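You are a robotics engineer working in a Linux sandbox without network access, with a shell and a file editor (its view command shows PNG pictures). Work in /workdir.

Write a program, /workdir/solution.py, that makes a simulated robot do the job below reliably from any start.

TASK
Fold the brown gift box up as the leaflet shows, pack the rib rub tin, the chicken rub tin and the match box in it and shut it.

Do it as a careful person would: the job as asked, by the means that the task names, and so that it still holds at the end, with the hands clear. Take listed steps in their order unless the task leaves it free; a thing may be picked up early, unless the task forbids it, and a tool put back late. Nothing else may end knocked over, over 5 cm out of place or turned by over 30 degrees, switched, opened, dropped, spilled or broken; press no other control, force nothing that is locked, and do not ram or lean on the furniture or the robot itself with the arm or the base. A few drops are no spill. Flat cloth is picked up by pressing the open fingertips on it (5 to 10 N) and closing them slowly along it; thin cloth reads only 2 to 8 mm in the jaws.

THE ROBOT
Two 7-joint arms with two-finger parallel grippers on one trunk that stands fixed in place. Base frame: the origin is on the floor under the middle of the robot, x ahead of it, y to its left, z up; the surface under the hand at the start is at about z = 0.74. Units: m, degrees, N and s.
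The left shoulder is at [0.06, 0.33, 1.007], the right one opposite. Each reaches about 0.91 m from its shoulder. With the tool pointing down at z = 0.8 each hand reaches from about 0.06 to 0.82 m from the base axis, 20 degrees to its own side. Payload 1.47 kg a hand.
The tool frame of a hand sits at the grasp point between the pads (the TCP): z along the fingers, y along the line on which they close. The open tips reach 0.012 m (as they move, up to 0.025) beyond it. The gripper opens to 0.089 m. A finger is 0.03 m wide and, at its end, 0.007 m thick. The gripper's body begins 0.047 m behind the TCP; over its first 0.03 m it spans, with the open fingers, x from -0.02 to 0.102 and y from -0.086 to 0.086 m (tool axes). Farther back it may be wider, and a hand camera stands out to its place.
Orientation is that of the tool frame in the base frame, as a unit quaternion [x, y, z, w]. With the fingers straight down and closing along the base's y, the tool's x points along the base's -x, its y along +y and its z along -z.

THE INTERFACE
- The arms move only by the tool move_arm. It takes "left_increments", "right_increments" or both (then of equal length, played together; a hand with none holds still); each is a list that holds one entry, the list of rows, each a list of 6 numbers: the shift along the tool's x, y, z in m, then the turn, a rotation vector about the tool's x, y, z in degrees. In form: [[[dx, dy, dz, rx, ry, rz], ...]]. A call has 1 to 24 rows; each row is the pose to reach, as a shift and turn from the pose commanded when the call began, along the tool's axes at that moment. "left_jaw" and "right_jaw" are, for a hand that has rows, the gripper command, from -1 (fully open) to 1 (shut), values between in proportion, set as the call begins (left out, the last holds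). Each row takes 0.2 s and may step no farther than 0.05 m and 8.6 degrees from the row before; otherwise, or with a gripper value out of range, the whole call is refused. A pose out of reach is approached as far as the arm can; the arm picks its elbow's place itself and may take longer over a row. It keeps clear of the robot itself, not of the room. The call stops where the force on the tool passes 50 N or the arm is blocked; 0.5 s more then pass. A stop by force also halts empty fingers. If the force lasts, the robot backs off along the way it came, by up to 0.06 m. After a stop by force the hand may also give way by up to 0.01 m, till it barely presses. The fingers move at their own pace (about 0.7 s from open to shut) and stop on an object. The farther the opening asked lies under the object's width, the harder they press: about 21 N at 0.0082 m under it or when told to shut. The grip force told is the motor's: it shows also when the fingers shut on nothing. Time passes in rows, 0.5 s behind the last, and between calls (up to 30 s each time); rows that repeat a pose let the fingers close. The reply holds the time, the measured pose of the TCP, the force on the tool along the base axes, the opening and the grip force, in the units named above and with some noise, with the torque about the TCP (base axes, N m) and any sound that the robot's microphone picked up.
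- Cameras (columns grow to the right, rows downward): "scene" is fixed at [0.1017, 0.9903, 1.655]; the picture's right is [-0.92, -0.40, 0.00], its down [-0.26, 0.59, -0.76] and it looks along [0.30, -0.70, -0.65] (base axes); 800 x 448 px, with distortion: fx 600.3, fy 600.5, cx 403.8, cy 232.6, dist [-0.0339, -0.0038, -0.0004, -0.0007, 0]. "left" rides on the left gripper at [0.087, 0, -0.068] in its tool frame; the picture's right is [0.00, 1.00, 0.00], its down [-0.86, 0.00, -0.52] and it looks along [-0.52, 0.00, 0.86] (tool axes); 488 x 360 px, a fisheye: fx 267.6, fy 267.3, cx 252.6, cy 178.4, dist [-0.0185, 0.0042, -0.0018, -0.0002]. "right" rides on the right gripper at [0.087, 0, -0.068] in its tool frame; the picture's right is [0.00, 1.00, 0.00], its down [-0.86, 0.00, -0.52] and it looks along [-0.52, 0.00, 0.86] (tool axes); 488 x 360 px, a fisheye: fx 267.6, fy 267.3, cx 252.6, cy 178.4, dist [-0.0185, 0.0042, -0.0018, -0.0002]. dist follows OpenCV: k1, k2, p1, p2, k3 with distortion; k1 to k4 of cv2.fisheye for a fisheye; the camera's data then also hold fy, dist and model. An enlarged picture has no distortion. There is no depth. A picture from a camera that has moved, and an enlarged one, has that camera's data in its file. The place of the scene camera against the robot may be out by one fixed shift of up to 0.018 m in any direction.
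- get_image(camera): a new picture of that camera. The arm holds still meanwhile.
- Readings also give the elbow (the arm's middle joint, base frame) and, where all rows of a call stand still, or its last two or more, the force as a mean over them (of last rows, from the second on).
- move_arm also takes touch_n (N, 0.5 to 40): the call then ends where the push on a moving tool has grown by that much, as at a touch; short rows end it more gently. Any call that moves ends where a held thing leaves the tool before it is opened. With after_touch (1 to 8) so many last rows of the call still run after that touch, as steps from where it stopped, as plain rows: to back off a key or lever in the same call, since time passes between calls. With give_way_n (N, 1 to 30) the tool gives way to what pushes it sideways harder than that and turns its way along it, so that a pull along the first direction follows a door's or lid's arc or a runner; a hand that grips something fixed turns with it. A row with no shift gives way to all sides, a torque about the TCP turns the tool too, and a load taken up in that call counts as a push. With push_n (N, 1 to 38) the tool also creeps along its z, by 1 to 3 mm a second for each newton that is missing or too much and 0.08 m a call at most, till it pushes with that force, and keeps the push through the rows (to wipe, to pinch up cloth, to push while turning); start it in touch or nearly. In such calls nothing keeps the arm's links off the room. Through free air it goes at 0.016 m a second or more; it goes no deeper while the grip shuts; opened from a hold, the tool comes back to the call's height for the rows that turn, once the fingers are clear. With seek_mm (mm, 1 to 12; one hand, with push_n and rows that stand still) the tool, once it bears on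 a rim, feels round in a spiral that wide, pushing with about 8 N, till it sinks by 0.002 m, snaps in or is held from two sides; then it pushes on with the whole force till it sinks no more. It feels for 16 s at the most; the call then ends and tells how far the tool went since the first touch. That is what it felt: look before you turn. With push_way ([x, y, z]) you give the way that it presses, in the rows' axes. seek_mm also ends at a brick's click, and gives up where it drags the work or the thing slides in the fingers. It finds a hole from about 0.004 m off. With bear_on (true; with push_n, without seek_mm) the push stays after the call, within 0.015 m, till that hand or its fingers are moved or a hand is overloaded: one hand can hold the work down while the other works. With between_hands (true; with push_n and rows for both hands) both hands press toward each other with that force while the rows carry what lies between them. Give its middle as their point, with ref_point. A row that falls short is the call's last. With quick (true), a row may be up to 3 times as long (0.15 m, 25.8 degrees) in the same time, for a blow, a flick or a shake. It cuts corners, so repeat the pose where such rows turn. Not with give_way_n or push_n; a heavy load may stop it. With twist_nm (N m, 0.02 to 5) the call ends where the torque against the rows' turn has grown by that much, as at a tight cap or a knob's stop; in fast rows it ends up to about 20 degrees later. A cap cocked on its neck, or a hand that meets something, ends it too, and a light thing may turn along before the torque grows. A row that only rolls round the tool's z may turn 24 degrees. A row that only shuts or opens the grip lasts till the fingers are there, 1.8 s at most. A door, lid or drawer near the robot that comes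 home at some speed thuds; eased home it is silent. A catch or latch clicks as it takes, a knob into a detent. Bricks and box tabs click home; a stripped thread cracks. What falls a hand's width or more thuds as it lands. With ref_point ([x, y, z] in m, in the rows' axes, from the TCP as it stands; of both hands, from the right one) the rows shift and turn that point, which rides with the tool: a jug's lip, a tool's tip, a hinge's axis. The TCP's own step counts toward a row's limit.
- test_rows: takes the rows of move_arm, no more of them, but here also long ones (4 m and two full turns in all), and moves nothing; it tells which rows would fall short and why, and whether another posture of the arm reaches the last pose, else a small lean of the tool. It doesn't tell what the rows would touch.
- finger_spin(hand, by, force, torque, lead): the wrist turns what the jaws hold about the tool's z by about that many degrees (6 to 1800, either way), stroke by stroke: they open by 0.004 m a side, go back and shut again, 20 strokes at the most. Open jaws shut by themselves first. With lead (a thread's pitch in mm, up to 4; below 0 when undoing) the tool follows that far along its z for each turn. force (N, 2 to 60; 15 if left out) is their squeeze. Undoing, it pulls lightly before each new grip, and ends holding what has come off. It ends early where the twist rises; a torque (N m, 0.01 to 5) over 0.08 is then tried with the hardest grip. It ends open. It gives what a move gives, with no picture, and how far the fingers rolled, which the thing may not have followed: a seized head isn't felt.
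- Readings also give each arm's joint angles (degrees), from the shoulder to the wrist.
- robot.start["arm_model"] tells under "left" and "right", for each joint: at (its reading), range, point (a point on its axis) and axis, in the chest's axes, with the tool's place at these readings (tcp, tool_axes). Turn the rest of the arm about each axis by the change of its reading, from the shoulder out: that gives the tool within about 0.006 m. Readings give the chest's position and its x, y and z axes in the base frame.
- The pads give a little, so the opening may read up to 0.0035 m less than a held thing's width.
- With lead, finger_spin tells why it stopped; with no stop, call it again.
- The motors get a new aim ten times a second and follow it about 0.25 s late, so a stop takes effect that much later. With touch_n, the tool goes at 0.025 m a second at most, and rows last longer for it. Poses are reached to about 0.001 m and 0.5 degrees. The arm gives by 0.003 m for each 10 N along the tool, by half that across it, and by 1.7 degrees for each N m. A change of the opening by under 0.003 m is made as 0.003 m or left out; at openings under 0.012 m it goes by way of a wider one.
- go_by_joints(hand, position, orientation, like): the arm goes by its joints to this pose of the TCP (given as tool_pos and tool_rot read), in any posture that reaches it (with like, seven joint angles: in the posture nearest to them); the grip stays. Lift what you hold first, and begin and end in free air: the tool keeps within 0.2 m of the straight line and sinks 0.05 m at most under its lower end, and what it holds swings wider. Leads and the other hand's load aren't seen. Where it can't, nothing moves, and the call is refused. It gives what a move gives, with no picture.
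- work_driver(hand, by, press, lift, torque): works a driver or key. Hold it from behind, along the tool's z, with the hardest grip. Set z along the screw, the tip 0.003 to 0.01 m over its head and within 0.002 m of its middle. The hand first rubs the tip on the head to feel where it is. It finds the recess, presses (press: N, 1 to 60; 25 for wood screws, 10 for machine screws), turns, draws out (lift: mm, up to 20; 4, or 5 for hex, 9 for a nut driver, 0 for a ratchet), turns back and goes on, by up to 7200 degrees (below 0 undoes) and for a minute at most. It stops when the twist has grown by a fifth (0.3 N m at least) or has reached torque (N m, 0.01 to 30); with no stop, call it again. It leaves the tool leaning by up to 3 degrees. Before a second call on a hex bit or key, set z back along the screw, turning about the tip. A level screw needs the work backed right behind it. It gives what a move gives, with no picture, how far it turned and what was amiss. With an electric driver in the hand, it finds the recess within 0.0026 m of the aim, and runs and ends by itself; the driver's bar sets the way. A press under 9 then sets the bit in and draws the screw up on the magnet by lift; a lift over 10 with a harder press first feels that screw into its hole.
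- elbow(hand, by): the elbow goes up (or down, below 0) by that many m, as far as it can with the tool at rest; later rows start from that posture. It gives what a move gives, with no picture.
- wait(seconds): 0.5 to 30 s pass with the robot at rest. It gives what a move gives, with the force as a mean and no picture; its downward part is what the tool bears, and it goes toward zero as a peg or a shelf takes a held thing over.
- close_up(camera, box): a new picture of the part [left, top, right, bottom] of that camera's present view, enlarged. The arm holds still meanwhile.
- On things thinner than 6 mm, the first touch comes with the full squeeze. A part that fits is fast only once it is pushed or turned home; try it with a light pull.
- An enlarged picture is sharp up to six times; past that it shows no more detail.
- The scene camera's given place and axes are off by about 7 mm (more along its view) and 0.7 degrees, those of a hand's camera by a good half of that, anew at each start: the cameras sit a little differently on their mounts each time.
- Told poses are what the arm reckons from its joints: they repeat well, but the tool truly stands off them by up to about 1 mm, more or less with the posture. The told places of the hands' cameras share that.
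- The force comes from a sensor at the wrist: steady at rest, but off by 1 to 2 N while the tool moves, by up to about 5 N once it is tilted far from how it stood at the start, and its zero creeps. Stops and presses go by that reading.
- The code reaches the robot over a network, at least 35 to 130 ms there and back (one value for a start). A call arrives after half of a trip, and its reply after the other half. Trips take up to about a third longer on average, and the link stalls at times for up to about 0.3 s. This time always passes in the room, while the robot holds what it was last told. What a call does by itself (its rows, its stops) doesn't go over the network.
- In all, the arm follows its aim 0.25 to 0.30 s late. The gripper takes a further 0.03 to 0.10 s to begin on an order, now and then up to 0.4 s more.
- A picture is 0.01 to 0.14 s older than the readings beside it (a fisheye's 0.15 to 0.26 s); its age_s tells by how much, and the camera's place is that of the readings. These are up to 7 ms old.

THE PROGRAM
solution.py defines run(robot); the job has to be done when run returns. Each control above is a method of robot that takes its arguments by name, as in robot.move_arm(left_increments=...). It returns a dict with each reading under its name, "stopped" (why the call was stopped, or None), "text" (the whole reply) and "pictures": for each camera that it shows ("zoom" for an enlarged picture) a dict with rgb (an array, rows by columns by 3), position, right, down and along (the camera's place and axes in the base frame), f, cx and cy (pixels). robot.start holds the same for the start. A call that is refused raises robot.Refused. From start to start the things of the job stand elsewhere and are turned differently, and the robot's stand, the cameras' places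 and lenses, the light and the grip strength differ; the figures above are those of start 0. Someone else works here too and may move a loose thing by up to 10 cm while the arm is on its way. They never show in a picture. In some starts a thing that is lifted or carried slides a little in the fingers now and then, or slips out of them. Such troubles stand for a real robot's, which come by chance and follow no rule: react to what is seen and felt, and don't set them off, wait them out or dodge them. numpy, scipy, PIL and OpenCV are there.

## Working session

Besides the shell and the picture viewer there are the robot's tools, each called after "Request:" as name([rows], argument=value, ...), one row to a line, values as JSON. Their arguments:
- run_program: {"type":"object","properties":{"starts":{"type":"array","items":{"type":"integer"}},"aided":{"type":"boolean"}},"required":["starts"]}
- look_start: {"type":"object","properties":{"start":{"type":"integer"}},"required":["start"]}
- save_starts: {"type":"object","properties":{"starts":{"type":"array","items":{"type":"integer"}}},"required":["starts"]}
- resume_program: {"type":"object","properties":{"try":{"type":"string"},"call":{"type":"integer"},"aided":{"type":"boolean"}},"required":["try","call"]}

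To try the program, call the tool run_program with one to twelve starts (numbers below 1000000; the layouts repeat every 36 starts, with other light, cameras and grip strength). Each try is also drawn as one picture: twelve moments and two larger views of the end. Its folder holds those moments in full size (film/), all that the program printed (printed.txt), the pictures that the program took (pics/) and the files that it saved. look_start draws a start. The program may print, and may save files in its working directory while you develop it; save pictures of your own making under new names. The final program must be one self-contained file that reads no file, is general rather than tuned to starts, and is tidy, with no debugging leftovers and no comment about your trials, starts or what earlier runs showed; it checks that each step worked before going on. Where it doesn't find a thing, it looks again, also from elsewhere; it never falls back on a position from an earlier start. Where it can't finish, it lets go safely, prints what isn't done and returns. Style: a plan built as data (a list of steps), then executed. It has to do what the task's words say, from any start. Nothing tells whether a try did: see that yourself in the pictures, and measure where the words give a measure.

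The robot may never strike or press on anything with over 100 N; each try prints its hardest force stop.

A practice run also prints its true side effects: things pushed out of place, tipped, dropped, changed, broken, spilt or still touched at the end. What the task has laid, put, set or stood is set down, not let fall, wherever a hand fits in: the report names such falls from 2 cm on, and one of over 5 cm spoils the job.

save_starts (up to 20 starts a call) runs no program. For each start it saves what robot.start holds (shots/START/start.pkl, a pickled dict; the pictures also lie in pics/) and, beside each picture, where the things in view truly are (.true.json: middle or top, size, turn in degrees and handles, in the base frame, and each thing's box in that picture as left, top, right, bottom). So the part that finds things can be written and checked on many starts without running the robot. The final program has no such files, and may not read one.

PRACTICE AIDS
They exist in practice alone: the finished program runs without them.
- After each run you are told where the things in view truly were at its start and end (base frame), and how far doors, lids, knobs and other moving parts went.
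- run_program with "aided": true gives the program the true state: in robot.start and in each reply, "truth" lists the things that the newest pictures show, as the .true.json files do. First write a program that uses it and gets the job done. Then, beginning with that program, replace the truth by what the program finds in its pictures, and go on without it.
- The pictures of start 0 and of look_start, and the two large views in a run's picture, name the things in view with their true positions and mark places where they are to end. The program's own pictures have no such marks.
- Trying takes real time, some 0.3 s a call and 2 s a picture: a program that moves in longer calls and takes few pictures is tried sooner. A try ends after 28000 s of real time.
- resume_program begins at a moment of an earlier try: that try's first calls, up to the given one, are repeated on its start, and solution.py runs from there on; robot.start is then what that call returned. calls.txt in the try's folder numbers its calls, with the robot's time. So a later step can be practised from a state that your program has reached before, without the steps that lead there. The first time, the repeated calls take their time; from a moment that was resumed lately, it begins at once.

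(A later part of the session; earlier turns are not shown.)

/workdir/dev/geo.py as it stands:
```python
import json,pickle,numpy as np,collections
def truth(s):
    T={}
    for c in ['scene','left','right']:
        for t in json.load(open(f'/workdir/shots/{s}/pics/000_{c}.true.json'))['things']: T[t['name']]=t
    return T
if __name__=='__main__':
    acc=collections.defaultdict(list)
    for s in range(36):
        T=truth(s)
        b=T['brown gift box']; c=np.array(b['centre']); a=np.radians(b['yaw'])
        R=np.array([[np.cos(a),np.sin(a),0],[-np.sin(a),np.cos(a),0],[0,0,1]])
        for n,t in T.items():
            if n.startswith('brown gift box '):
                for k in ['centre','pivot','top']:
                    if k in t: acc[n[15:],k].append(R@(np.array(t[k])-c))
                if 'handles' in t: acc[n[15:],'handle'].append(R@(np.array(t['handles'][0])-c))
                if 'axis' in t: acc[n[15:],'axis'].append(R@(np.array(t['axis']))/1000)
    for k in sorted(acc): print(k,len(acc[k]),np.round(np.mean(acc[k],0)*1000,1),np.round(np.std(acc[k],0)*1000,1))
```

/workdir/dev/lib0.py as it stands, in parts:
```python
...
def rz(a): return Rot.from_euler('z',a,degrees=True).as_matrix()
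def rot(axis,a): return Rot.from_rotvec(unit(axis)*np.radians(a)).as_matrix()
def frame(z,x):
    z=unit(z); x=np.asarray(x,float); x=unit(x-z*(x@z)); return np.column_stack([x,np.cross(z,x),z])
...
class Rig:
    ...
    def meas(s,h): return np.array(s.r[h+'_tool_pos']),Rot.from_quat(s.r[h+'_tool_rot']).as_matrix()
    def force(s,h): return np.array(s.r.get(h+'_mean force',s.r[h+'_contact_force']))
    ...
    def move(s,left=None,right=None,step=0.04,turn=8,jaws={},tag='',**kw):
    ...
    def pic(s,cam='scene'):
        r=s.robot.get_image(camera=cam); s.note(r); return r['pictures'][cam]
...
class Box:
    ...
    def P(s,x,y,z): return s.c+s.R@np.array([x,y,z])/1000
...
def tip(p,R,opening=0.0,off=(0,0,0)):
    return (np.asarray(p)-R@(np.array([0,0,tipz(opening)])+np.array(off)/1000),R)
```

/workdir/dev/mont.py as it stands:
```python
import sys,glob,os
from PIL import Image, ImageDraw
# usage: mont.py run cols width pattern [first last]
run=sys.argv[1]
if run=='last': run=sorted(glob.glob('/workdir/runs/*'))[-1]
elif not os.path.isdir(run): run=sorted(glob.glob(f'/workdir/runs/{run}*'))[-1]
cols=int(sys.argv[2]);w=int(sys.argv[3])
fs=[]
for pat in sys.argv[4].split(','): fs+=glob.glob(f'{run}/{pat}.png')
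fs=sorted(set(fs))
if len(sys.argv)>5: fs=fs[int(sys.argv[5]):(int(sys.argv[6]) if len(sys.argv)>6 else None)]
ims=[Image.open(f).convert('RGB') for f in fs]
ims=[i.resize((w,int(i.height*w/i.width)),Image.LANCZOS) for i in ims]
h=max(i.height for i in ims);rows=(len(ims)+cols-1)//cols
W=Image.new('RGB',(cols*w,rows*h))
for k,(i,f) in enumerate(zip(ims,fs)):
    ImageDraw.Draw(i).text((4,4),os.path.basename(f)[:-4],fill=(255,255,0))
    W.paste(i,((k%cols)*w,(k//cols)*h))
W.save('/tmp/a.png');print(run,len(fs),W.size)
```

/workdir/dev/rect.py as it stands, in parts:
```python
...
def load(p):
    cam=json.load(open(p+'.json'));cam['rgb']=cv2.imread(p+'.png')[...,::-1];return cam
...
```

```bash
cd /workdir; python3 -c "
import pickle
s=pickle.load(open('shots/12/start.pkl','rb'))
print(s.keys())
import pprint; pprint.pprint(s['arm_model'],width=200)
print(s['text'])
"
```

```text
dict_keys(['stopped', 'text', 'time', 'left_tool_pos', 'left_tool_rot', 'left_contact_force', 'left_torque', 'left_opening', 'left_grip_force', 'left_joint angles', 'left_elbow', 'right_tool_pos', 'right_tool_rot', 'right_contact_force', 'right_torque', 'right_opening', 'right_grip_force', 'right_joint angles', 'right_elbow', 'chest position', 'chest axes', 'pictures', 'arm_model'])
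{'left': {'at': [26.94, -3.21, 3.45, 118.86, 0.2, 64.32, -149.78],
          'axis': [[0.0, 0.0, -1.0], [0.4531, 0.8915, 0.0], [0.0499, -0.0253, -0.9984], [0.5059, 0.8626, 0.0034], [-0.7783, 0.4547, 0.433], [0.5046, 0.8634, 0.0002], [-0.0005, 0.0, 1.0]],
          'point': [[0.06, 0.33, 0.0], [0.06, 0.33, 0.0], [0.0454, 0.3374, 0.2925], [0.0906, 0.3109, 0.2955], [0.386, 0.138, 0.217], [0.386, 0.138, 0.217], [0.4517, 0.0996, 0.1201]],
          'range': [[-175.0, 175.0], [-116.0, 118.0], [-175.0, 175.0], [-3.0, 181.0], [-175.0, 175.0], [-95.0, 178.0], [-175.0, 175.0]],
          'slides': [False, False, False, False, False, False, False],
          'tcp': [0.4517, 0.0996, -0.0297],
          'tool_axes': [[-1.0, 0.0014, -0.0005], [0.0014, 1.0, 0.0], [0.0005, 0.0, -1.0]]},
 'right': {'at': [72.53, -46.03, -40.55, 126.43, -27.92, 91.55, -139.03],
           'axis': [[0.0, 0.0, 1.0], [-0.9539, 0.3002, 0.0], [-0.2161, -0.6866, 0.6942], [-0.5893, 0.6586, 0.468], [0.7547, 0.6555, 0.0277], [-0.6558, 0.755, -0.0002], [0.0007, 0.0003, -1.0]],
           'point': [[0.06, -0.33, 0.0], [0.06, -0.33, 0.0], [-0.0033, -0.5312, 0.2034], [0.0376, -0.515, 0.2321], [0.3184, -0.3191, 0.3101], [0.3184, -0.3191, 0.3101], [0.3758, -0.2693, 0.2131]],
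           'range': [[-175.0, 175.0], [-116.0, 118.0], [-175.0, 175.0], [-3.0, 181.0], [-175.0, 175.0], [-95.0, 178.0], [-175.0, 175.0]],
           'slides': [False, False, False, False, False, False, False],
           'tcp': [0.3759, -0.2692, 0.0633],
           'tool_axes': [[-1.0, -0.0002, -0.0007], [-0.0002, 1.0, 0.0003], [0.0007, 0.0003, -1.0]]}}
time: 0.0
left_tool_pos: [0.4519, 0.0994, 0.9774]
left_tool_rot: [0.001, 1.0, 0.0, 0.0]
left_contact_force: [0.0, 0.0, 0.0]
left_torque: [0.0, 0.0, 0.0]
left_opening: 0.0888
left_grip_force: 0.0
left_joint angles: [26.9, -3.2, 3.5, 118.9, 0.2, 64.3, -149.8]
left_elbow: [0.0908, 0.3109, 1.3019]
right_tool_pos: [0.3758, -0.2694, 1.0703]
right_tool_rot: [0.0, 1.0, 0.0, 0.0]
right_contact_force: [0.0, 0.0, 0.0]
right_torque: [0.0, 0.0, 0.0]
right_opening: 0.0888
right_grip_force: 0.1
right_joint angles: [72.5, -46.0, -40.6, 126.4, -27.9, 91.5, -139.0]
right_elbow: [0.037, -0.5149, 1.239]
chest position: [0.0, -0.0001, 1.007]
chest axes: [[1.0, -0.0004, 0.0], [0.0004, 1.0, 0.0], [0.0, 0.0, 1.0]]
```

```bash
cd /workdir; python3 -c "
import json
for t in json.load(open('shots/12/pics/000_scene.true.json'))['things']: print(str(t)[:330])
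" | head -12; python3 dev/mont.py 003 3 530 'pics/00[1-8]_zoom'
```

```text
{'name': 'brown gift box', 'centre': [0.487, -0.042, 0.741], 'size': [0.216, 0.133, 0.003], 'yaw': -94.0, 'tilt': 0, 'foot_top_z': [0.74, 0.743], 'box': [369, 205, 430, 268]}
{'name': 'rib rub tin', 'centre': [0.479, -0.463, 0.748], 'size': [0.094, 0.054, 0.016], 'yaw': 100.0, 'tilt': 0, 'foot_top_z': [0.74, 0.756], 'box': [375, 364, 411, 418]}
{'name': 'brown gift box inside', 'top': [0.491, -0.043, 0.743], 'size': [0.172, 0.106], 'yaw': -94.0}
{'name': 'chicken rub tin', 'centre': [0.592, -0.363, 0.748], 'size': [0.094, 0.054, 0.016], 'yaw': 80.0, 'tilt': 0, 'foot_top_z': [0.74, 0.756], 'box': [433, 320, 466, 368]}
{'name': 'match box', 'centre': [0.486, 0.392, 0.748], 'size': [0.11, 0.046, 0.016], 'yaw': 79.0, 'tilt': 0, 'foot_top_z': [0.74, 0.756], 'box': [393, 128, 414, 151]}
{'name': 'brown gift box left outer wall', 'centre': [0.498, 0.102, 0.741], 'moves': 'turns', 'axis': [1.0, -0.08, 0.0], 'pivot': [0.495, 0.066, 0.741], 'now': 0.0, 'shut_open': [90.0, 0.0], 'box': [381, 188, 432, 207]}
{'name': 'brown gift box left front ear', 'centre': [0.396, 0.1, 0.741], 'handles': [[0.402, 0.124, 0.741]], 'moves': 'turns', 'axis': [1.0, -0.08, 0.0], 'pivot': [0.392, 0.07, 0.741], 'now': -0.0, 'shut_open': [90.0, 0.0], 'box': [356, 190, 383, 205]}
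{'name': 'brown gift box left wall top', 'centre': [0.501, 0.142, 0.741], 'moves': 'turns', 'axis': [1.0, -0.08, 0.0], 'pivot': [0.501, 0.138, 0.741], 'now': 0.0, 'shut_open': [90.0, 0.0], 'box': [385, 186, 430, 191]}
{'name': 'brown gift box left inner wall', 'centre': [0.504, 0.181, 0.741], 'handles': [[0.506, 0.209, 0.741]], 'moves': 'turns', 'axis': [1.0, -0.08, 0.0], 'pivot': [0.501, 0.145, 0.741], 'now': 0.0, 'shut_open': [90.0, 0.0], 'box': [386, 171, 430, 189]}
{'name': 'brown gift box left back ear', 'centre': [0.599, 0.084, 0.741], 'handles': [[0.597, 0.109, 0.741]], 'moves': 'turns', 'axis': [1.0, -0.08, 0.0], 'pivot': [0.598, 0.054, 0.741], 'now': 0.0, 'shut_open': [90.0, 0.0], 'box': [431, 194, 455, 210]}
{'name': 'brown gift box front wall', 'centre': [0.384, -0.034, 0.741], 'moves': 'turns', 'axis': [0.08, 1.0, 0.0], 'pivot': [0.421, -0.037, 0.741], 'now': 0.0, 'shut_open': [90.0, 0.0], 'box': [339, 203, 381, 262]}
{'name': 'brown gift box back wall', 'centre': [0.59, -0.05, 0.741], 'moves': 'turns', 'axis': [-0.08, -1.0, 0.0], 'pivot': [0.553, -0.048, 0.741], 'now': -0.0, 'shut_open': [90.0, 0.0], 'box': [425, 208, 457, 269]}
/workdir/runs/003_start4 8 (1590, 1590)
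```

View /tmp/a.png

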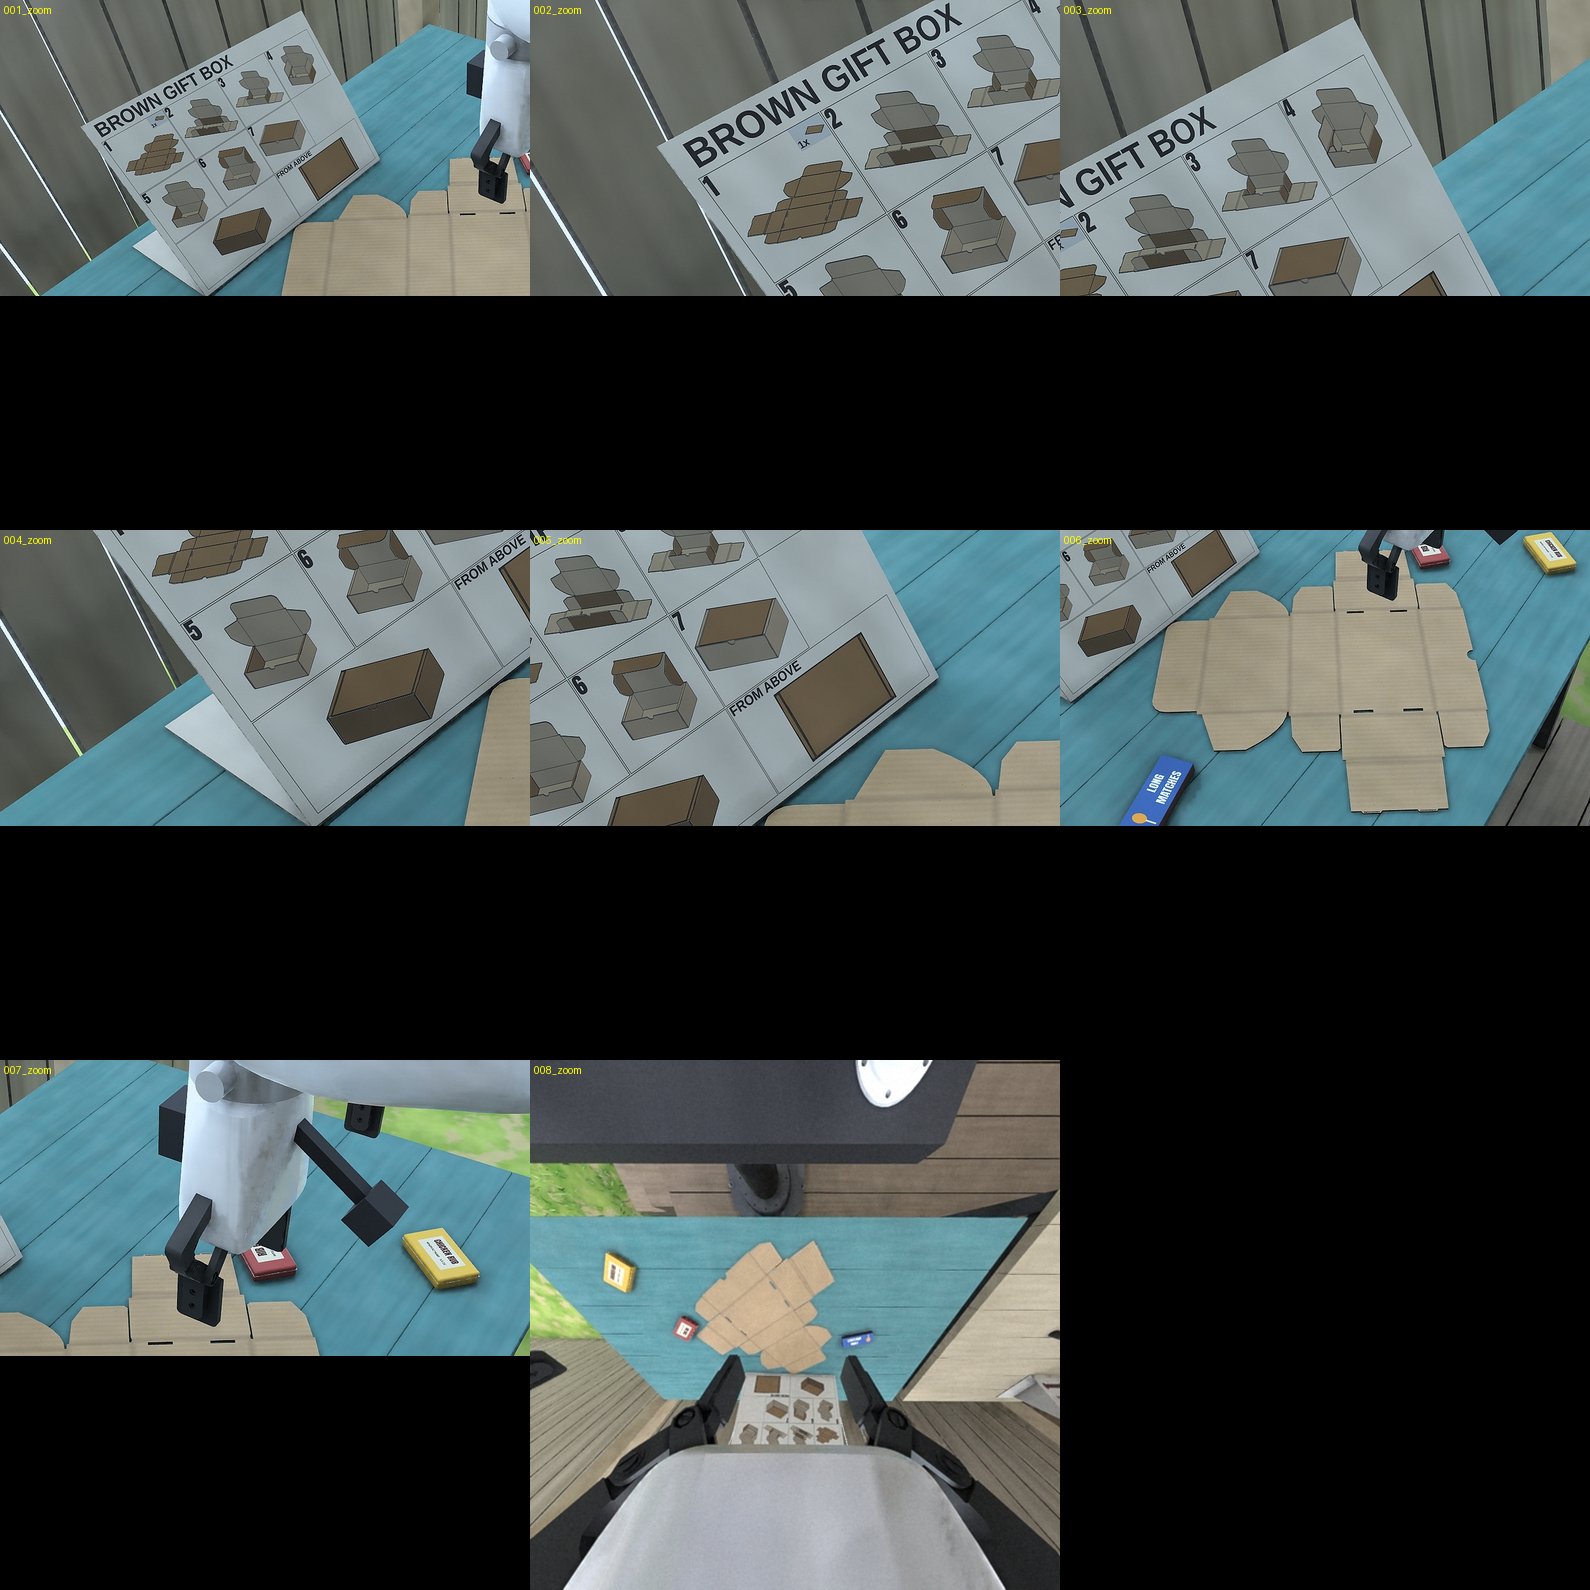

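```bash
cd /workdir; cat > dev/e11.py <<'EOF'
def run(robot):
    g=Rig(robot); B=Box([0.487,-0.042],-94.3)
    g.verbose=False
    D=frame([0,0,-1],[-1,0,0])
    RL=rz(25)@D; RR=rz(-25)@D
    def st(tag):
        b=g.tr['brown gift box']
        print(tag,b['centre'],b['yaw'],b['tilt'],np.round(g.force('left'),1),np.round(g.force('right'),1),g.r['stopped'] or '',g.r['time'])
    def pair(c,a,z,r=0.115):
        u=rz(a)@np.array([0,1,0]); c=np.array([c[0],c[1],z])
        return tip(c+r*u,RL),tip(c-r*u,RR)
    c=B.P(0,30,0)
    l,r=pair(c,0,0.80); g.move(left=[l],right=[r],jaws={'left':0,'right':0}); st('above')
    l,r=pair(c,0,0.746); g.move(left=[l],right=[r],step=0.02); st('near')
    for z in (0.743,0.7415,0.7405):
        l,r=pair(c,0,z); g.move(left=[l]*3,right=[r]*3); st(z)
    z=0.7405
    W=[pair(c+np.array([-0.06,0.04,0])*t,0,z) for t in np.linspace(0,1,9)[1:]]
    g.move(left=[w[0] for w in W],right=[w[1] for w in W]); st('shift -60,+40')
    c=c+np.array([-0.06,0.04,0])
    W=[pair(c,20*t,z) for t in np.linspace(0,1,7)[1:]]
    g.move(left=[w[0] for w in W],right=[w[1] for w in W]); st('turn +20')
    W=[pair(c,20-15.7*t,z) for t in np.linspace(0,1,7)[1:]]
    g.move(left=[w[0] for w in W],right=[w[1] for w in W]); st('turn -15.7')
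    l,r=pair(c,4.3,0.76); g.move(left=[l],right=[r],step=0.01); st('up')
    l,r=pair(c,4.3,0.95,0.2); g.move(left=[l],right=[r]); st('up')
    g.pic('scene'); g.pic('left')
EOF
cat dev/lib0.py dev/e11.py > solution.py
```

```text
(no output)
```

Request:
run_program(starts=[12], aided=true)

```text
start 12: the program ran to its end; ended at 17 s after 12 calls; force stops 0; side effects: none; picture: runs/016_start12/film.png
truly, at the start (base frame, m): brown gift box middle [0.487, -0.042, 0.741], turned -94.0 degrees; rib rub tin middle [0.479, -0.463, 0.748], turned 100.0 degrees; brown gift box inside top [0.491, -0.043, 0.743], turned -94.0 degrees; chicken rub tin middle [0.592, -0.363, 0.748], turned 80.0 degrees; match box middle [0.486, 0.392, 0.748], turned 79.0 degrees; brown gift box left outer wall middle [0.498, 0.102, 0.741], turned to 0.0 degrees (shut 90.0, open 0.0); brown gift box left front ear middle [0.396, 0.1, 0.741], turned to -0.0 degrees (shut 90.0, open 0.0); brown gift box left wall top middle [0.501, 0.142, 0.741], turned to 0.0 degrees (shut 90.0, open 0.0); brown gift box left inner wall middle [0.504, 0.181, 0.741], turned to 0.0 degrees (shut 90.0, open 0.0); brown gift box left back ear middle [0.599, 0.084, 0.741], turned to 0.0 degrees (shut 90.0, open 0.0); brown gift box front wall middle [0.384, -0.034, 0.741], turned to 0.0 degrees (shut 90.0, open 0.0); brown gift box back wall middle [0.59, -0.05, 0.741], turned to -0.0 degrees (shut 90.0, open 0.0); brown gift box right inner wall middle [0.47, -0.266, 0.741], turned to 0.0 degrees (shut 90.0, open 0.0); brown gift box right front ear middle [0.375, -0.169, 0.741], turned to -0.0 degrees (shut 90.0, open 0.0); brown gift box left lid wing middle [0.701, 0.066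, 0.741], turned to 0.0 degrees (shut 90.0, open 0.0); brown gift box right wall top middle [0.473, -0.227, 0.741], turned to 0.0 degrees (shut 90.0, open 0.0)
truly, at the end (base frame, m): brown gift box middle [0.454, -0.018, 0.742], turned -95.0 degrees; rib rub tin middle [0.479, -0.463, 0.748], turned 100.0 degrees; brown gift box inside top [0.458, -0.018, 0.743], turned -95.0 degrees; chicken rub tin middle [0.592, -0.363, 0.748], turned 80.0 degrees; match box middle [0.486, 0.392, 0.748], turned 79.0 degrees; brown gift box left inner wall middle [0.472, 0.206, 0.742], turned to 0.0 degrees (shut 90.0, open 0.0); brown gift box right wall top middle [0.44, -0.202, 0.742], turned to 0.0 degrees (shut 90.0, open 0.0); brown gift box left wall top middle [0.469, 0.166, 0.742], turned to 0.2 degrees (shut 90.0, open 0.0); brown gift box right outer wall middle [0.443, -0.162, 0.742], turned to 0.0 degrees (shut 90.0, open 0.0); brown gift box right inner wall middle [0.437, -0.241, 0.742], turned to 0.0 degrees (shut 90.0, open 0.0); brown gift box left outer wall middle [0.466, 0.127, 0.741], turned to -0.0 degrees (shut 90.0, open 0.0); brown gift box right back ear middle [0.545, -0.161, 0.742], turned to 0.0 degrees (shut 90.0, open 0.0); brown gift box left front ear middle [0.363, 0.125, 0.742], turned to 0.0 degrees (shut 90.0, open 0.0); brown gift box right front ear middle [0.342, -0.145, 0.742], turned to 0.0 degrees (shut 90.0, open 0.0); brown gift box left back ear middle [0.566, 0.109, 0.742], turned to 0.0 degrees (shut 90.0, open 0.0); brown gift box right lid wing middle [0.649, -0.158, 0.742], turned to 0.0 degrees (shut 90.0, open 0.0)
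truly, parts that move: brown gift box left outer wall turns from 90 (shut) to 0 (open) degrees: 0 at the start, 0 to 0 on the way, -0 at the end; brown gift box left front ear turns from 90 (shut) to 0 (open) degrees: -0 at the start, -0 to -0 on the way, 0 at the end; brown gift box left wall top turns from 90 (shut) to 0 (open) degrees: 0 at the start, 0 to 0.2 on the way, 0.2 at the end; brown gift box left inner wall turns from 90 (shut) to 0 (open) degrees: 0 at the start, 0 to 0 on the way, 0 at the end; brown gift box left back ear turns from 90 (shut) to 0 (open) degrees: 0 at the start, 0 to 0 on the way, 0 at the end; brown gift box front wall turns from 90 (shut) to 0 (open) degrees: 0 at the start, 0 to 0.1 on the way, 0.1 at the end; brown gift box back wall turns from 90 (shut) to 0 (open) degrees: -0 at the start, -0 to -0 on the way, -0 at the end; brown gift box right inner wall turns from 90 (shut) to 0 (open) degrees: 0 at the start, 0 to 0 on the way, 0 at the end
above [0.487, -0.042, 0.741] -94.0 0 [-0.1 -0.3 -0.5] [-0.1  0.2 -0.2]  2.6
near [0.487, -0.042, 0.741] -94.0 0 [-0.2 -0.5 -0.6] [-0.1  0.2  0.1]  3.9
0.743 [0.487, -0.042, 0.741] -94.0 0 [-0.  -0.6 -0.2] [-0.3 -0.2  0.2]  5.1
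0.7415 [0.487, -0.042, 0.741] -94.0 0 [-1.2  0.   2.9] [-0.4 -0.6  2.2]  6.4
0.7405 [0.487, -0.042, 0.741] -94.0 0 [-1.7  0.4  3.7] [-1.1 -1.1  5.1]  7.7
shift -60,+40 [0.455, -0.018, 0.741] -94.0 0 [ 2.2 -1.8  3.3] [ 2.4 -1.4  6. ]  9.9
turn +20 [0.453, -0.019, 0.741] -89.0 0 [3.  0.9 5.8] [-2.7 -1.1  6.9]  11.8
turn -15.7 [0.454, -0.018, 0.741] -94.0 0 [-4.3 -1.   9. ] [ 2.9 -0.1  5.3]  13.7
up [0.454, -0.018, 0.742] -95.0 0 [ 0.  -0.4 -0.7] [ 0.3 -0.5 -0.2]  14.7
up [0.454, -0.018, 0.742] -95.0 0 [ 0.  -0.3 -0.5] [-0.2 -0.2 -0.2]  16.8
```

```bash
cd /workdir; cat > dev/e12.py <<'EOF'
def run(robot):
    g=Rig(robot); B=Box([0.487,-0.042],-94.3)
    g.verbose=False
    D=frame([0,0,-1],[-1,0,0])
    RL=rz(25)@D; RR=rz(-25)@D
    def st(tag):
        b=g.tr['brown gift box']
        print(tag,b['centre'],b['yaw'],np.round(g.force('left'),1),np.round(g.force('right'),1),np.round(g.meas('left')[0]*1000,1),g.r['stopped'] or '')
    for o in (0.0,0.089):
        def pair(c,a,z,r=0.13):
            u=rz(a)@np.array([0,1,0]); c=np.array([c[0],c[1],z])
            return tip(c+r*u,rz(a)@RL,o),tip(c-r*u,rz(a)@RR,o)
        b=g.tr['brown gift box']; B=Box(b['centre'],b['yaw'])
        c=B.P(0,0,0)
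        l,r=pair(c,0,0.80); g.move(left=[l],right=[r],jaws={'left':o,'right':o}); st('above')
        l,r=pair(c,0,0.746); g.move(left=[l],right=[r],step=0.02)
        z=0.738
        l,r=pair(c,0,z); g.move(left=[l]*3,right=[r]*3,step=0.003); st(z)
        for d,n in (((-0.03,0,0),12),((0.03,0,0),3),((0,0.03,0),12)):
            W=[pair(c+np.array(d)*t,0,z) for t in np.linspace(0,1,n+1)[1:]]
            g.move(left=[w[0] for w in W],right=[w[1] for w in W]); st(f'shift {d} {n}')
            c=c+np.array(d)
        W=[pair(c,15*t,z) for t in np.linspace(0,1,13)[1:]]
        g.move(left=[w[0] for w in W],right=[w[1] for w in W]); st('turn +15')
        W=[pair(c,15-15*t,z) for t in np.linspace(0,1,4)[1:]]
        g.move(left=[w[0] for w in W],right=[w[1] for w in W]); st('turn -15 fast')
        l,r=pair(c,0,0.76); g.move(left=[l],right=[r],step=0.01); st('up')
EOF
cat dev/lib0.py dev/e12.py > solution.py
```

```text
(no output)
```

Request:
run_program(starts=[12], aided=true)

```text
start 12: the program ran to its end; ended at 36 s after 18 calls; force stops 0; side effects: none; picture: runs/017_start12/film.png
truly, at the start (base frame, m): brown gift box middle [0.487, -0.042, 0.741], turned -94.0 degrees; rib rub tin middle [0.479, -0.463, 0.748], turned 100.0 degrees; brown gift box inside top [0.491, -0.043, 0.743], turned -94.0 degrees; chicken rub tin middle [0.592, -0.363, 0.748], turned 80.0 degrees; match box middle [0.486, 0.392, 0.748], turned 79.0 degrees; brown gift box left outer wall middle [0.498, 0.102, 0.741], turned to 0.0 degrees (shut 90.0, open 0.0); brown gift box left front ear middle [0.396, 0.1, 0.741], turned to -0.0 degrees (shut 90.0, open 0.0); brown gift box left wall top middle [0.501, 0.142, 0.741], turned to 0.0 degrees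 (shut 90.0, open 0.0); brown gift box left inner wall middle [0.504, 0.181, 0.741], turned to 0.0 degrees (shut 90.0, open 0.0); brown gift box left back ear middle [0.599, 0.084, 0.741], turned to 0.0 degrees (shut 90.0, open 0.0); brown gift box front wall middle [0.384, -0.034, 0.741], turned to 0.0 degrees (shut 90.0, open 0.0); brown gift box back wall middle [0.59, -0.05, 0.741], turned to -0.0 degrees (shut 90.0, open 0.0); brown gift box right inner wall middle [0.47, -0.266, 0.741], turned to 0.0 degrees (shut 90.0, open 0.0); brown gift box right front ear middle [0.375, -0.169, 0.741], turned to -0.0 degrees (shut 90.0, open 0.0); brown gift box left lid wing middle [0.701, 0.066, 0.741], turned to 0.0 degrees (shut 90.0, open 0.0); brown gift box right wall top middle [0.473, -0.227, 0.741], turned to 0.0 degrees (shut 90.0, open 0.0)
truly, at the end (base frame, m): brown gift box middle [0.503, 0.002, 0.742], turned -90.0 degrees; rib rub tin middle [0.479, -0.463, 0.748], turned 100.0 degrees; brown gift box inside top [0.507, 0.002, 0.743], turned -90.0 degrees; chicken rub tin middle [0.592, -0.363, 0.748], turned 80.0 degrees; match box middle [0.486, 0.392, 0.748], turned 79.0 degrees; brown gift box left outer wall middle [0.504, 0.147, 0.741], turned to -0.0 degrees (shut 90.0, open 0.0); brown gift box right outer wall middle [0.503, -0.143, 0.741], turned to -0.0 degrees (shut 90.0, open 0.0); brown gift box left wall top middle [0.504, 0.187, 0.742], turned to 0.1 degrees (shut 90.0, open 0.0); brown gift box right wall top middle [0.503, -0.182, 0.742], turned to 0.4 degrees (shut 90.0, open 0.0); brown gift box left inner wall middle [0.504, 0.227, 0.742], turned to 0.1 degrees (shut 90.0, open 0.0); brown gift box left front ear middle [0.402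, 0.138, 0.742], turned to 0.1 degrees (shut 90.0, open 0.0); brown gift box right front ear middle [0.401, -0.132, 0.742], turned to 0.1 degrees (shut 90.0, open 0.0); brown gift box right inner wall middle [0.503, -0.222, 0.742], turned to -0.0 degrees (shut 90.0, open 0.0); brown gift box right back ear middle [0.605, -0.133, 0.742], turned to 0.1 degrees (shut 90.0, open 0.0); brown gift box left back ear middle [0.605, 0.137, 0.742], turned to 0.2 degrees (shut 90.0, open 0.0); brown gift box front wall middle [0.401, 0.003, 0.742], turned to 0.1 degrees (shut 90.0, open 0.0)
truly, parts that move: brown gift box left outer wall turns from 90 (shut) to 0 (open) degrees: 0 at the start, 0 to 0 on the way, -0 at the end; brown gift box left front ear turns from 90 (shut) to 0 (open) degrees: -0 at the start, -0 to 0.1 on the way, 0.1 at the end; brown gift box left wall top turns from 90 (shut) to 0 (open) degrees: 0 at the start, 0 to 0.6 on the way, 0.1 at the end; brown gift box left inner wall turns from 90 (shut) to 0 (open) degrees: 0 at the start, 0 to 0.1 on the way, 0.1 at the end; brown gift box left back ear turns from 90 (shut) to 0 (open) degrees: 0 at the start, 0 to 0.2 on the way, 0.2 at the end; brown gift box front wall turns from 90 (shut) to 0 (open) degrees: 0 at the start, 0 to 0.1 on the way, 0.1 at the end; brown gift box back wall turns from 90 (shut) to 0 (open) degrees: -0 at the start, -0 to -0 on the way, -0 at the end; brown gift box right inner wall turns from 90 (shut) to 0 (open) degrees: 0 at the start, 0 to 0 on the way, -0 at the end
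above [0.487, -0.042, 0.741] -94.0 [-0.1 -0.4 -0.5] [-0.1  0.   0.3] [486.6  88.2 824.5] 
0.738 [0.487, -0.042, 0.741] -94.0 [-3.8  2.   9.6] [-4.8 -1.3 12.1] [486.8  88.6 767.2] 
shift (-0.03, 0, 0) 12 [0.47, -0.043, 0.741] -94.0 [3.8 0.5 6.3] [ 3.4 -0.8  8.5] [460.9  87.6 767.2] 
shift (0.03, 0, 0) 3 [0.489, -0.043, 0.741] -94.0 [-4.3 -0.1 10.5] [-5.7  0.2 13.6] [486.2  86.8 767. ] 
shift (0, 0.03, 0) 12 [0.493, -0.022, 0.741] -94.0 [-0.2 -3.7  7.6] [-1.2 -5.  11.7] [488.6 114.4 767.2] 
turn +15 [0.496, -0.018, 0.741] -86.0 [3.  1.9 7.5] [-6.1 -3.1 14.2] [457.5 114.3 767.2] 
turn -15 fast [0.496, -0.019, 0.741] -93.0 [-5.7  0.2 12. ] [ 3.5 -0.3  9. ] [487.  117.4 767.2] 
up [0.496, -0.019, 0.742] -93.0 [ 0.1 -0.6 -0.7] [ 0.2 -0.3 -0.1] [486.2 118.5 784. ] 
above [0.496, -0.019, 0.742] -93.0 [-0.1 -0.2 -0.6] [0. 0. 0.] [496.2 111.4 812.6] 
0.738 [0.496, -0.019, 0.741] -93.0 [-3.3  1.   8.6] [-4.9 -1.  11.4] [496.4 111.1 754.8] 
shift (-0.03, 0, 0) 12 [0.477, -0.019, 0.741] -93.0 [3.4 1.3 5.8] [ 3.2 -0.9  8.1] [470.1 111.1 754.8] 
shift (0.03, 0, 0) 3 [0.497, -0.019, 0.741] -93.0 [-3.9 -1.   9.2] [-4.4  0.9 10. ] [495.8 110.  754.3] 
shift (0, 0.03, 0) 12 [0.501, -0.001, 0.741] -94.0 [-1.  -3.2  7.6] [-0.9 -5.5 11.7] [497.1 138.4 754.5] 
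turn +15 [0.506, 0.0, 0.741] -85.0 [3.6 1.4 6.8] [-4.7 -1.1  9.7] [466.4 137.6 754.4] 
turn -15 fast [0.504, 0.002, 0.741] -90.0 [-4.1 -0.9  7.6] [ 3.5 -0.1  6. ] [495.3 140.9 752.3] 
up [0.503, 0.002, 0.742] -90.0 [-0.2 -0.5 -0.7] [-0.2  0.1 -0.4] [495.7 141.6 765.9] stopped in row 3 (right hand): the held thing left the tool; the commanded pose is now the measured one
```

```bash
cd /workdir; cat > dev/e13.py <<'EOF'
def run(robot):
    g=Rig(robot)
    g.verbose=False
    D=frame([0,0,-1],[-1,0,0])
    def st(tag):
        b=g.tr['brown gift box']
        print(tag,b['centre'][:2],b['yaw'],np.round(g.force('left'),1),np.round(g.force('right'),1),np.round(g.meas('left')[0]*1000,1),g.r['stopped'] or '')
    o=0.0
    for tilt,z in ((0,0.738),(25,0.744)):
        RL=rz(25)@D@rot([0,1,0],tilt); RR=rz(-25)@D@rot([0,1,0],tilt)
        def pair(c,a,z,r=0.14):
            u=rz(a)@np.array([0,1,0]); c=np.array([c[0],c[1],z])
            return tip(c+r*u,rz(a)@RL,o),tip(c-r*u,rz(a)@RR,o)
        b=g.tr['brown gift box']; B=Box(b['centre'],b['yaw'])
        c=B.P(0,0,0)
        l,r=pair(c,0,0.80); g.move(left=[l],right=[r],jaws={'left':o,'right':o}); st('above')
        l,r=pair(c,0,z+0.009); g.move(left=[l],right=[r],step=0.02)
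        l,r=pair(c,0,z); g.move(left=[l]*3,right=[r]*3,step=0.003); st(z)
        for d,n in (((0,0.02,0),2),((0,0.04,0),4),((0,-0.08,0),8)):
            W=[pair(c+np.array(d)*t,0,z) for t in np.linspace(0,1,n+1)[1:]]
            g.move(left=[w[0] for w in W],right=[w[1] for w in W]); st(f'shift {d} {n}')
            c=c+np.array(d)
        W=[pair(c,25*t,z) for t in np.linspace(0,1,7)[1:]]
        g.move(left=[w[0] for w in W],right=[w[1] for w in W]); st('turn +25')
        W=[pair(c,25-25*t,z) for t in np.linspace(0,1,7)[1:]]
        g.move(left=[w[0] for w in W],right=[w[1] for w in W]); st('turn -25')
        l,r=pair(c,0,0.76); g.move(left=[l],right=[r],step=0.01); st('up')
EOF
cat dev/lib0.py dev/e13.py > solution.py; python3 - <<'EOF'
import sys; sys.path.insert(0,'/workdir/dev')
from geo import truth
for s in range(36):
    T=truth(s); b=T['brown gift box']
    print(s,b['centre'][:2],b['yaw'],*[(n[:3],T[n]['centre'][:2],T[n]['yaw']) for n in ('rib rub tin','chicken rub tin','match box') if n in T])
EOF
```

```text
0 [0.483, -0.002] -140.0 ('rib', [0.418, -0.337], 33.0) ('chi', [0.598, -0.381], 115.0) ('mat', [0.425, 0.39], -25.0)
1 [0.435, 0.002] -80.0 ('rib', [0.33, -0.274], -91.0) ('chi', [0.622, -0.393], 39.0) ('mat', [0.426, 0.383], -29.0)
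2 [0.535, -0.001] -152.0 ('rib', [0.447, -0.421], 140.0) ('chi', [0.661, -0.411], 159.0) ('mat', [0.428, 0.262], 93.0)
3 [0.422, -0.059] -87.0 ('rib', [0.383, -0.409], -69.0) ('chi', [0.543, -0.552], 22.0) ('mat', [0.578, 0.212], -114.0)
4 [0.516, 0.047] -55.0 ('rib', [0.584, -0.22], -42.0) ('chi', [0.397, -0.325], 138.0) ('mat', [0.628, 0.412], -75.0)
5 [0.528, 0.037] -82.0 ('rib', [0.526, -0.37], -146.0) ('chi', [0.729, -0.28], 25.0) ('mat', [0.596, 0.402], 142.0)
6 [0.557, 0.025] -157.0 ('rib', [0.383, -0.391], 154.0) ('chi', [0.544, -0.382], -116.0) ('mat', [0.522, 0.406], -168.0)
7 [0.386, 0.017] -85.0 ('rib', [0.502, -0.292], -178.0) ('chi', [0.624, -0.354], 164.0) ('mat', [0.471, 0.382], 41.0)
8 [0.473, -0.114] -65.0 ('rib', [0.348, -0.394], -31.0) ('chi', [0.691, -0.348], 67.0) ('mat', [0.53, 0.337], -137.0)
9 [0.38, -0.03] -84.0 ('rib', [0.429, -0.397], -113.0) ('chi', [0.624, -0.298], 91.0) ('mat', [0.488, 0.281], 157.0)
10 [0.588, -0.16] -21.0 ('rib', [0.502, -0.477], 155.0) ('chi', [0.77, -0.372], 4.0) ('mat', [0.463, 0.185], -96.0)
11 [0.418, 0.133] -92.0 ('rib', [0.473, -0.32], 98.0) ('chi', [0.534, -0.201], -108.0) ('mat', [0.537, 0.452], -146.0)
12 [0.487, -0.042] -94.0 ('rib', [0.479, -0.463], 100.0) ('chi', [0.592, -0.363], 80.0) ('mat', [0.486, 0.392], 79.0)
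13 [0.467, 0.087] -120.0 ('rib', [0.434, -0.283], 102.0) ('chi', [0.584, -0.312], 118.0) ('mat', [0.556, 0.461], 143.0)
14 [0.463, 0.106] -99.0 ('rib', [0.361, -0.317], 57.0) ('chi', [0.37, -0.195], -33.0) ('mat', [0.481, 0.466], 59.0)
15 [0.505, 0.045] -58.0 ('rib', [0.494, -0.285], 120.0) ('chi', [0.824, -0.176], 63.0) ('mat', [0.474, 0.388], -152.0)
16 [0.553, 0.165] -140.0 ('rib', [0.526, -0.279], 72.0) ('chi', [0.47, -0.149], -178.0) ('mat', [0.446, 0.414], -86.0)
17 [0.43, 0.109] -98.0 ('rib', [0.622, -0.225], 124.0) ('chi', [0.366, -0.256], 42.0) ('mat', [0.453, 0.474], -131.0)
18 [0.654, -0.082] 56.0 ('rib', [0.54, -0.448], -176.0) ('chi', [0.798, -0.337], -154.0) ('mat', [0.562, 0.278], 104.0)
19 [0.669, -0.027] 51.0 ('rib', [0.474, -0.326], 133.0) ('chi', [0.701, -0.397], 96.0) ('mat', [0.729, 0.322], -70.0)
20 [0.524, -0.086] -69.0 ('rib', [0.479, -0.416], -34.0) ('chi', [0.677, -0.383], -3.0) ('mat', [0.565, 0.23], -167.0)
21 [0.413, -0.058] -71.0 ('rib', [0.401, -0.451], -87.0) ('chi', [0.671, -0.283], -127.0) ('mat', [0.427, 0.243], 161.0)
22 [0.417, -0.032] -104.0 ('rib', [0.526, -0.417], -156.0) ('chi', [0.509, -0.301], -83.0) ('mat', [0.38, 0.461], -128.0)
23 [0.551, 0.004] 137.0 ('rib', [0.335, -0.396], 179.0) ('chi', [0.619, -0.294], -10.0) ('mat', [0.414, 0.338], -72.0)
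24 [0.532, -0.052] 39.0 ('rib', [0.346, -0.455], 62.0) ('chi', [0.493, -0.351], 49.0) ('mat', [0.608, 0.35], 173.0)
25 [0.52, 0.1] -128.0 ('rib', [0.463, -0.275], 100.0) ('chi', [0.706, -0.29], 141.0) ('mat', [0.619, 0.46], 145.0)
26 [0.424, -0.085] -95.0 ('rib', [0.359, -0.442], 83.0) ('chi', [0.564, -0.36], -38.0) ('mat', [0.37, 0.321], 35.0)
27 [0.368, 0.007] -99.0 ('rib', [0.357, -0.435], -63.0) ('chi', [0.654, -0.258], -59.0) ('mat', [0.491, 0.308], 164.0)
28 [0.418, 0.101] -76.0 ('rib', [0.35, -0.205], 141.0) ('chi', [0.566, -0.269], 12.0) ('mat', [0.412, 0.515], 3.0)
29 [0.335, 0.004] -90.0 ('rib', [0.338, -0.36], 118.0) ('chi', [0.476, -0.265], 109.0) ('mat', [0.496, 0.364], -151.0)
30 [0.421, 0.055] -128.0 ('rib', [0.488, -0.408], 164.0) ('chi', [0.314, -0.27], 10.0) ('mat', [0.361, 0.353], -9.0)
31 [0.524, 0.003] -61.0 ('rib', [0.431, -0.243], 158.0) ('chi', [0.575, -0.365], 172.0) ('mat', [0.46, 0.326], 138.0)
32 [0.544, -0.023] -16.0 ('rib', [0.315, -0.391], 85.0) ('chi', [0.618, -0.315], -6.0) ('mat', [0.436, 0.378], 11.0)
33 [0.479, 0.104] -100.0 ('rib', [0.508, -0.349], 159.0) ('chi', [0.773, -0.156], 118.0) ('mat', [0.74, 0.345], 96.0)
34 [0.441, 0.02] 159.0 ('rib', [0.298, -0.416], -151.0) ('chi', [0.54, -0.464], -118.0) ('mat', [0.401, 0.269], 171.0)
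35 [0.449, -0.031] -65.0 ('rib', [0.414, -0.402], 9.0) ('chi', [0.728, -0.189], -170.0) ('mat', [0.488, 0.343], -29.0)
```

Request:
run_program(starts=[12], aided=true)

```text
start 12: the program ran to its end; ended at 30 s after 18 calls; force stops 1, the hardest at 50 N; side effects: none; picture: runs/018_start12/film.png
truly, at the start (base frame, m): brown gift box middle [0.487, -0.042, 0.741], turned -94.0 degrees; rib rub tin middle [0.479, -0.463, 0.748], turned 100.0 degrees; brown gift box inside top [0.491, -0.043, 0.743], turned -94.0 degrees; chicken rub tin middle [0.592, -0.363, 0.748], turned 80.0 degrees; match box middle [0.486, 0.392, 0.748], turned 79.0 degrees; brown gift box left outer wall middle [0.498, 0.102, 0.741], turned to 0.0 degrees (shut 90.0, open 0.0); brown gift box left front ear middle [0.396, 0.1, 0.741], turned to -0.0 degrees (shut 90.0, open 0.0); brown gift box left wall top middle [0.501, 0.142, 0.741], turned to 0.0 degrees (shut 90.0, open 0.0); brown gift box left inner wall middle [0.504, 0.181, 0.741], turned to 0.0 degrees (shut 90.0, open 0.0); brown gift box left back ear middle [0.599, 0.084, 0.741], turned to 0.0 degrees (shut 90.0, open 0.0); brown gift box front wall middle [0.384, -0.034, 0.741], turned to 0.0 degrees (shut 90.0, open 0.0); brown gift box back wall middle [0.59, -0.05, 0.741], turned to -0.0 degrees (shut 90.0, open 0.0); brown gift box right inner wall middle [0.47, -0.266, 0.741], turned to 0.0 degrees (shut 90.0, open 0.0); brown gift box right front ear middle [0.375, -0.169, 0.741], turned to -0.0 degrees (shut 90.0, open 0.0); brown gift box left lid wing middle [0.701, 0.066, 0.741], turned to 0.0 degrees (shut 90.0, open 0.0); brown gift box right wall top middle [0.473, -0.227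, 0.741], turned to 0.0 degrees (shut 90.0, open 0.0)
truly, at the end (base frame, m): brown gift box middle [0.504, -0.071, 0.741], turned -90.0 degrees; rib rub tin middle [0.479, -0.463, 0.748], turned 100.0 degrees; brown gift box inside top [0.508, -0.071, 0.743], turned -90.0 degrees; chicken rub tin middle [0.608, -0.368, 0.748], turned 63.0 degrees; match box middle [0.486, 0.392, 0.748], turned 79.0 degrees; brown gift box right outer wall middle [0.503, -0.216, 0.742], turned to 0.0 degrees (shut 90.0, open 0.0); brown gift box left outer wall middle [0.505, 0.074, 0.742], turned to 0.0 degrees (shut 90.0, open 0.0); brown gift box right wall top middle [0.503, -0.256, 0.742], turned to 0.7 degrees (shut 90.0, open 0.0); brown gift box left wall top middle [0.505, 0.114, 0.742], turned to 0.7 degrees (shut 90.0, open 0.0); brown gift box right inner wall middle [0.503, -0.295, 0.742], turned to 0.2 degrees (shut 90.0, open 0.0); brown gift box left inner wall middle [0.505, 0.153, 0.742], turned to 0.1 degrees (shut 90.0, open 0.0); brown gift box right back ear middle [0.605, -0.206, 0.742], turned to 0.2 degrees (shut 90.0, open 0.0); brown gift box left back ear middle [0.607, 0.064, 0.742], turned to 0.1 degrees (shut 90.0, open 0.0); brown gift box left front ear middle [0.403, 0.065, 0.742], turned to 0.1 degrees (shut 90.0, open 0.0); brown gift box right front ear middle [0.402, -0.205, 0.742], turned to 0.2 degrees (shut 90.0, open 0.0); brown gift box back wall middle [0.607, -0.071, 0.742], turned to 0.0 degrees (shut 90.0, open 0.0)
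truly, parts that move: brown gift box left outer wall turns from 90 (shut) to 0 (open) degrees: 0 at the start, 0 to 0 on the way, 0 at the end; brown gift box left front ear turns from 90 (shut) to 0 (open) degrees: -0 at the start, -0 to 0.1 on the way, 0.1 at the end; brown gift box left wall top turns from 90 (shut) to 0 (open) degrees: 0 at the start, 0 to 0.9 on the way, 0.7 at the end; brown gift box left inner wall turns from 90 (shut) to 0 (open) degrees: 0 at the start, 0 to 0.1 on the way, 0.1 at the end; brown gift box left back ear turns from 90 (shut) to 0 (open) degrees: 0 at the start, 0 to 0.1 on the way, 0.1 at the end; brown gift box front wall turns from 90 (shut) to 0 (open) degrees: 0 at the start, 0 to 0.1 on the way, 0.1 at the end; brown gift box back wall turns from 90 (shut) to 0 (open) degrees: -0 at the start, -0 to -0 on the way, 0 at the end; brown gift box right inner wall turns from 90 (shut) to 0 (open) degrees: 0 at the start, -0.1 to 0.2 on the way, 0.2 at the end
above [0.487, -0.042] -94.0 [ 0.  -0.4 -0.3] [ 0.   0.1 -0.1] [486.9  98.3 824.9] 
0.738 [0.487, -0.042] -94.0 [-3.9  1.8  9.8] [-4.7 -2.2 12.4] [486.9  98.7 767.2] 
shift (0, 0.02, 0) 2 [0.488, -0.03] -95.0 [-0.2 -2.9  6.1] [-0.1 -4.9 11.3] [488.4 114.8 767.3] 
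shift (0, 0.04, 0) 4 [0.49, 0.002] -95.0 [ 0.6 -3.2  7.1] [-0.7 -5.2 11.1] [488.5 155.1 767.1] 
shift (0, -0.08, 0) 8 [0.492, -0.053] -94.0 [-0.1  4.2  8.5] [-0.4  3.6  9.9] [488.8  79.8 767. ] 
turn +25 [0.494, -0.056] -80.0 [3.8 1.8 7.9] [-5.3 -3.2 13.9] [431.4  64.8 767.2] 
turn -25 [0.496, -0.057] -91.0 [ 0.2 -0.1  1.7] [ 0.1 -0.5  0.9] [480.3  76.1 767.1] stopped in row 6 (left hand): the force on the tool passed its limit at 50 N (the readings are from after the stop); the commanded pose is now the measured one
up [0.496, -0.057] -91.0 [-0.2 -0.1 -0.3] [-0.2 -0.3  0.4] [487.   77.4 785.1] 
above [0.496, -0.057] -91.0 [-0.1 -0.6 -0.1] [-0.2 -0.1 -0.3] [505.4  87.  822.8] 
0.744 [0.496, -0.057] -91.0 [-4.1  1.8  9.9] [-3.9 -2.6 11.7] [505.7  86.9 770.9] 
shift (0, 0.02, 0) 2 [0.498, -0.044] -91.0 [-0.6 -3.5  8.1] [ 0.9 -4.4  9.9] [507.1 103.  771.1] 
shift (0, 0.04, 0) 4 [0.497, -0.014] -91.0 [ 0.1 -3.8  8.7] [ 0.4 -4.5 10.1] [507.  143.7 771.3] 
shift (0, -0.08, 0) 8 [0.497, -0.068] -91.0 [0.5 4.2 9.2] [1.1 3.8 9. ] [508.2  69.1 771.1] 
turn +25 [0.498, -0.069] -79.0 [3.1 2.2 8.2] [-4.6 -3.  11.7] [447.5  58.3 771.2] 
turn -25 [0.504, -0.071] -90.0 [-5.5  0.7 12. ] [ 3.5 -1.2  8.6] [503.7  65.2 771.2] 
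up [0.504, -0.071] -90.0 [ 0.4 -0.5 -0.5] [-0.2 -0.2 -0.4] [505.2  67.4 782.5]
```

```bash
cd /workdir; cat runs/018_start12/calls.txt | cut -c1-200 | head -20; ls runs/018_start12/film; python3 dev/mont.py 018 3 450 'film/*' 3 9
```

```text
1 2.3 s move_arm
2 3.6 s move_arm
3 5.3 s move_arm
4 6.4 s move_arm
5 7.8 s move_arm
6 10.1 s move_arm
7 12.0 s move_arm
8 14.0 s move_arm
9 15.4 s move_arm
10 17.1 s move_arm
11 18.4 s move_arm
12 20.1 s move_arm
13 21.2 s move_arm
14 22.6 s move_arm
15 24.9 s move_arm
16 26.8 s move_arm
17 28.6 s move_arm
18 29.7 s move_arm
00_0s.png
01_5s.png
02_5s.png
03_12s.png
04_12s.png
05_17s.png
06_17s.png
07_23s.png
08_23s.png
09_29s.png
10_29s.png
11_30s.png
/workdir/runs/018_start12 6 (1350, 562)
```

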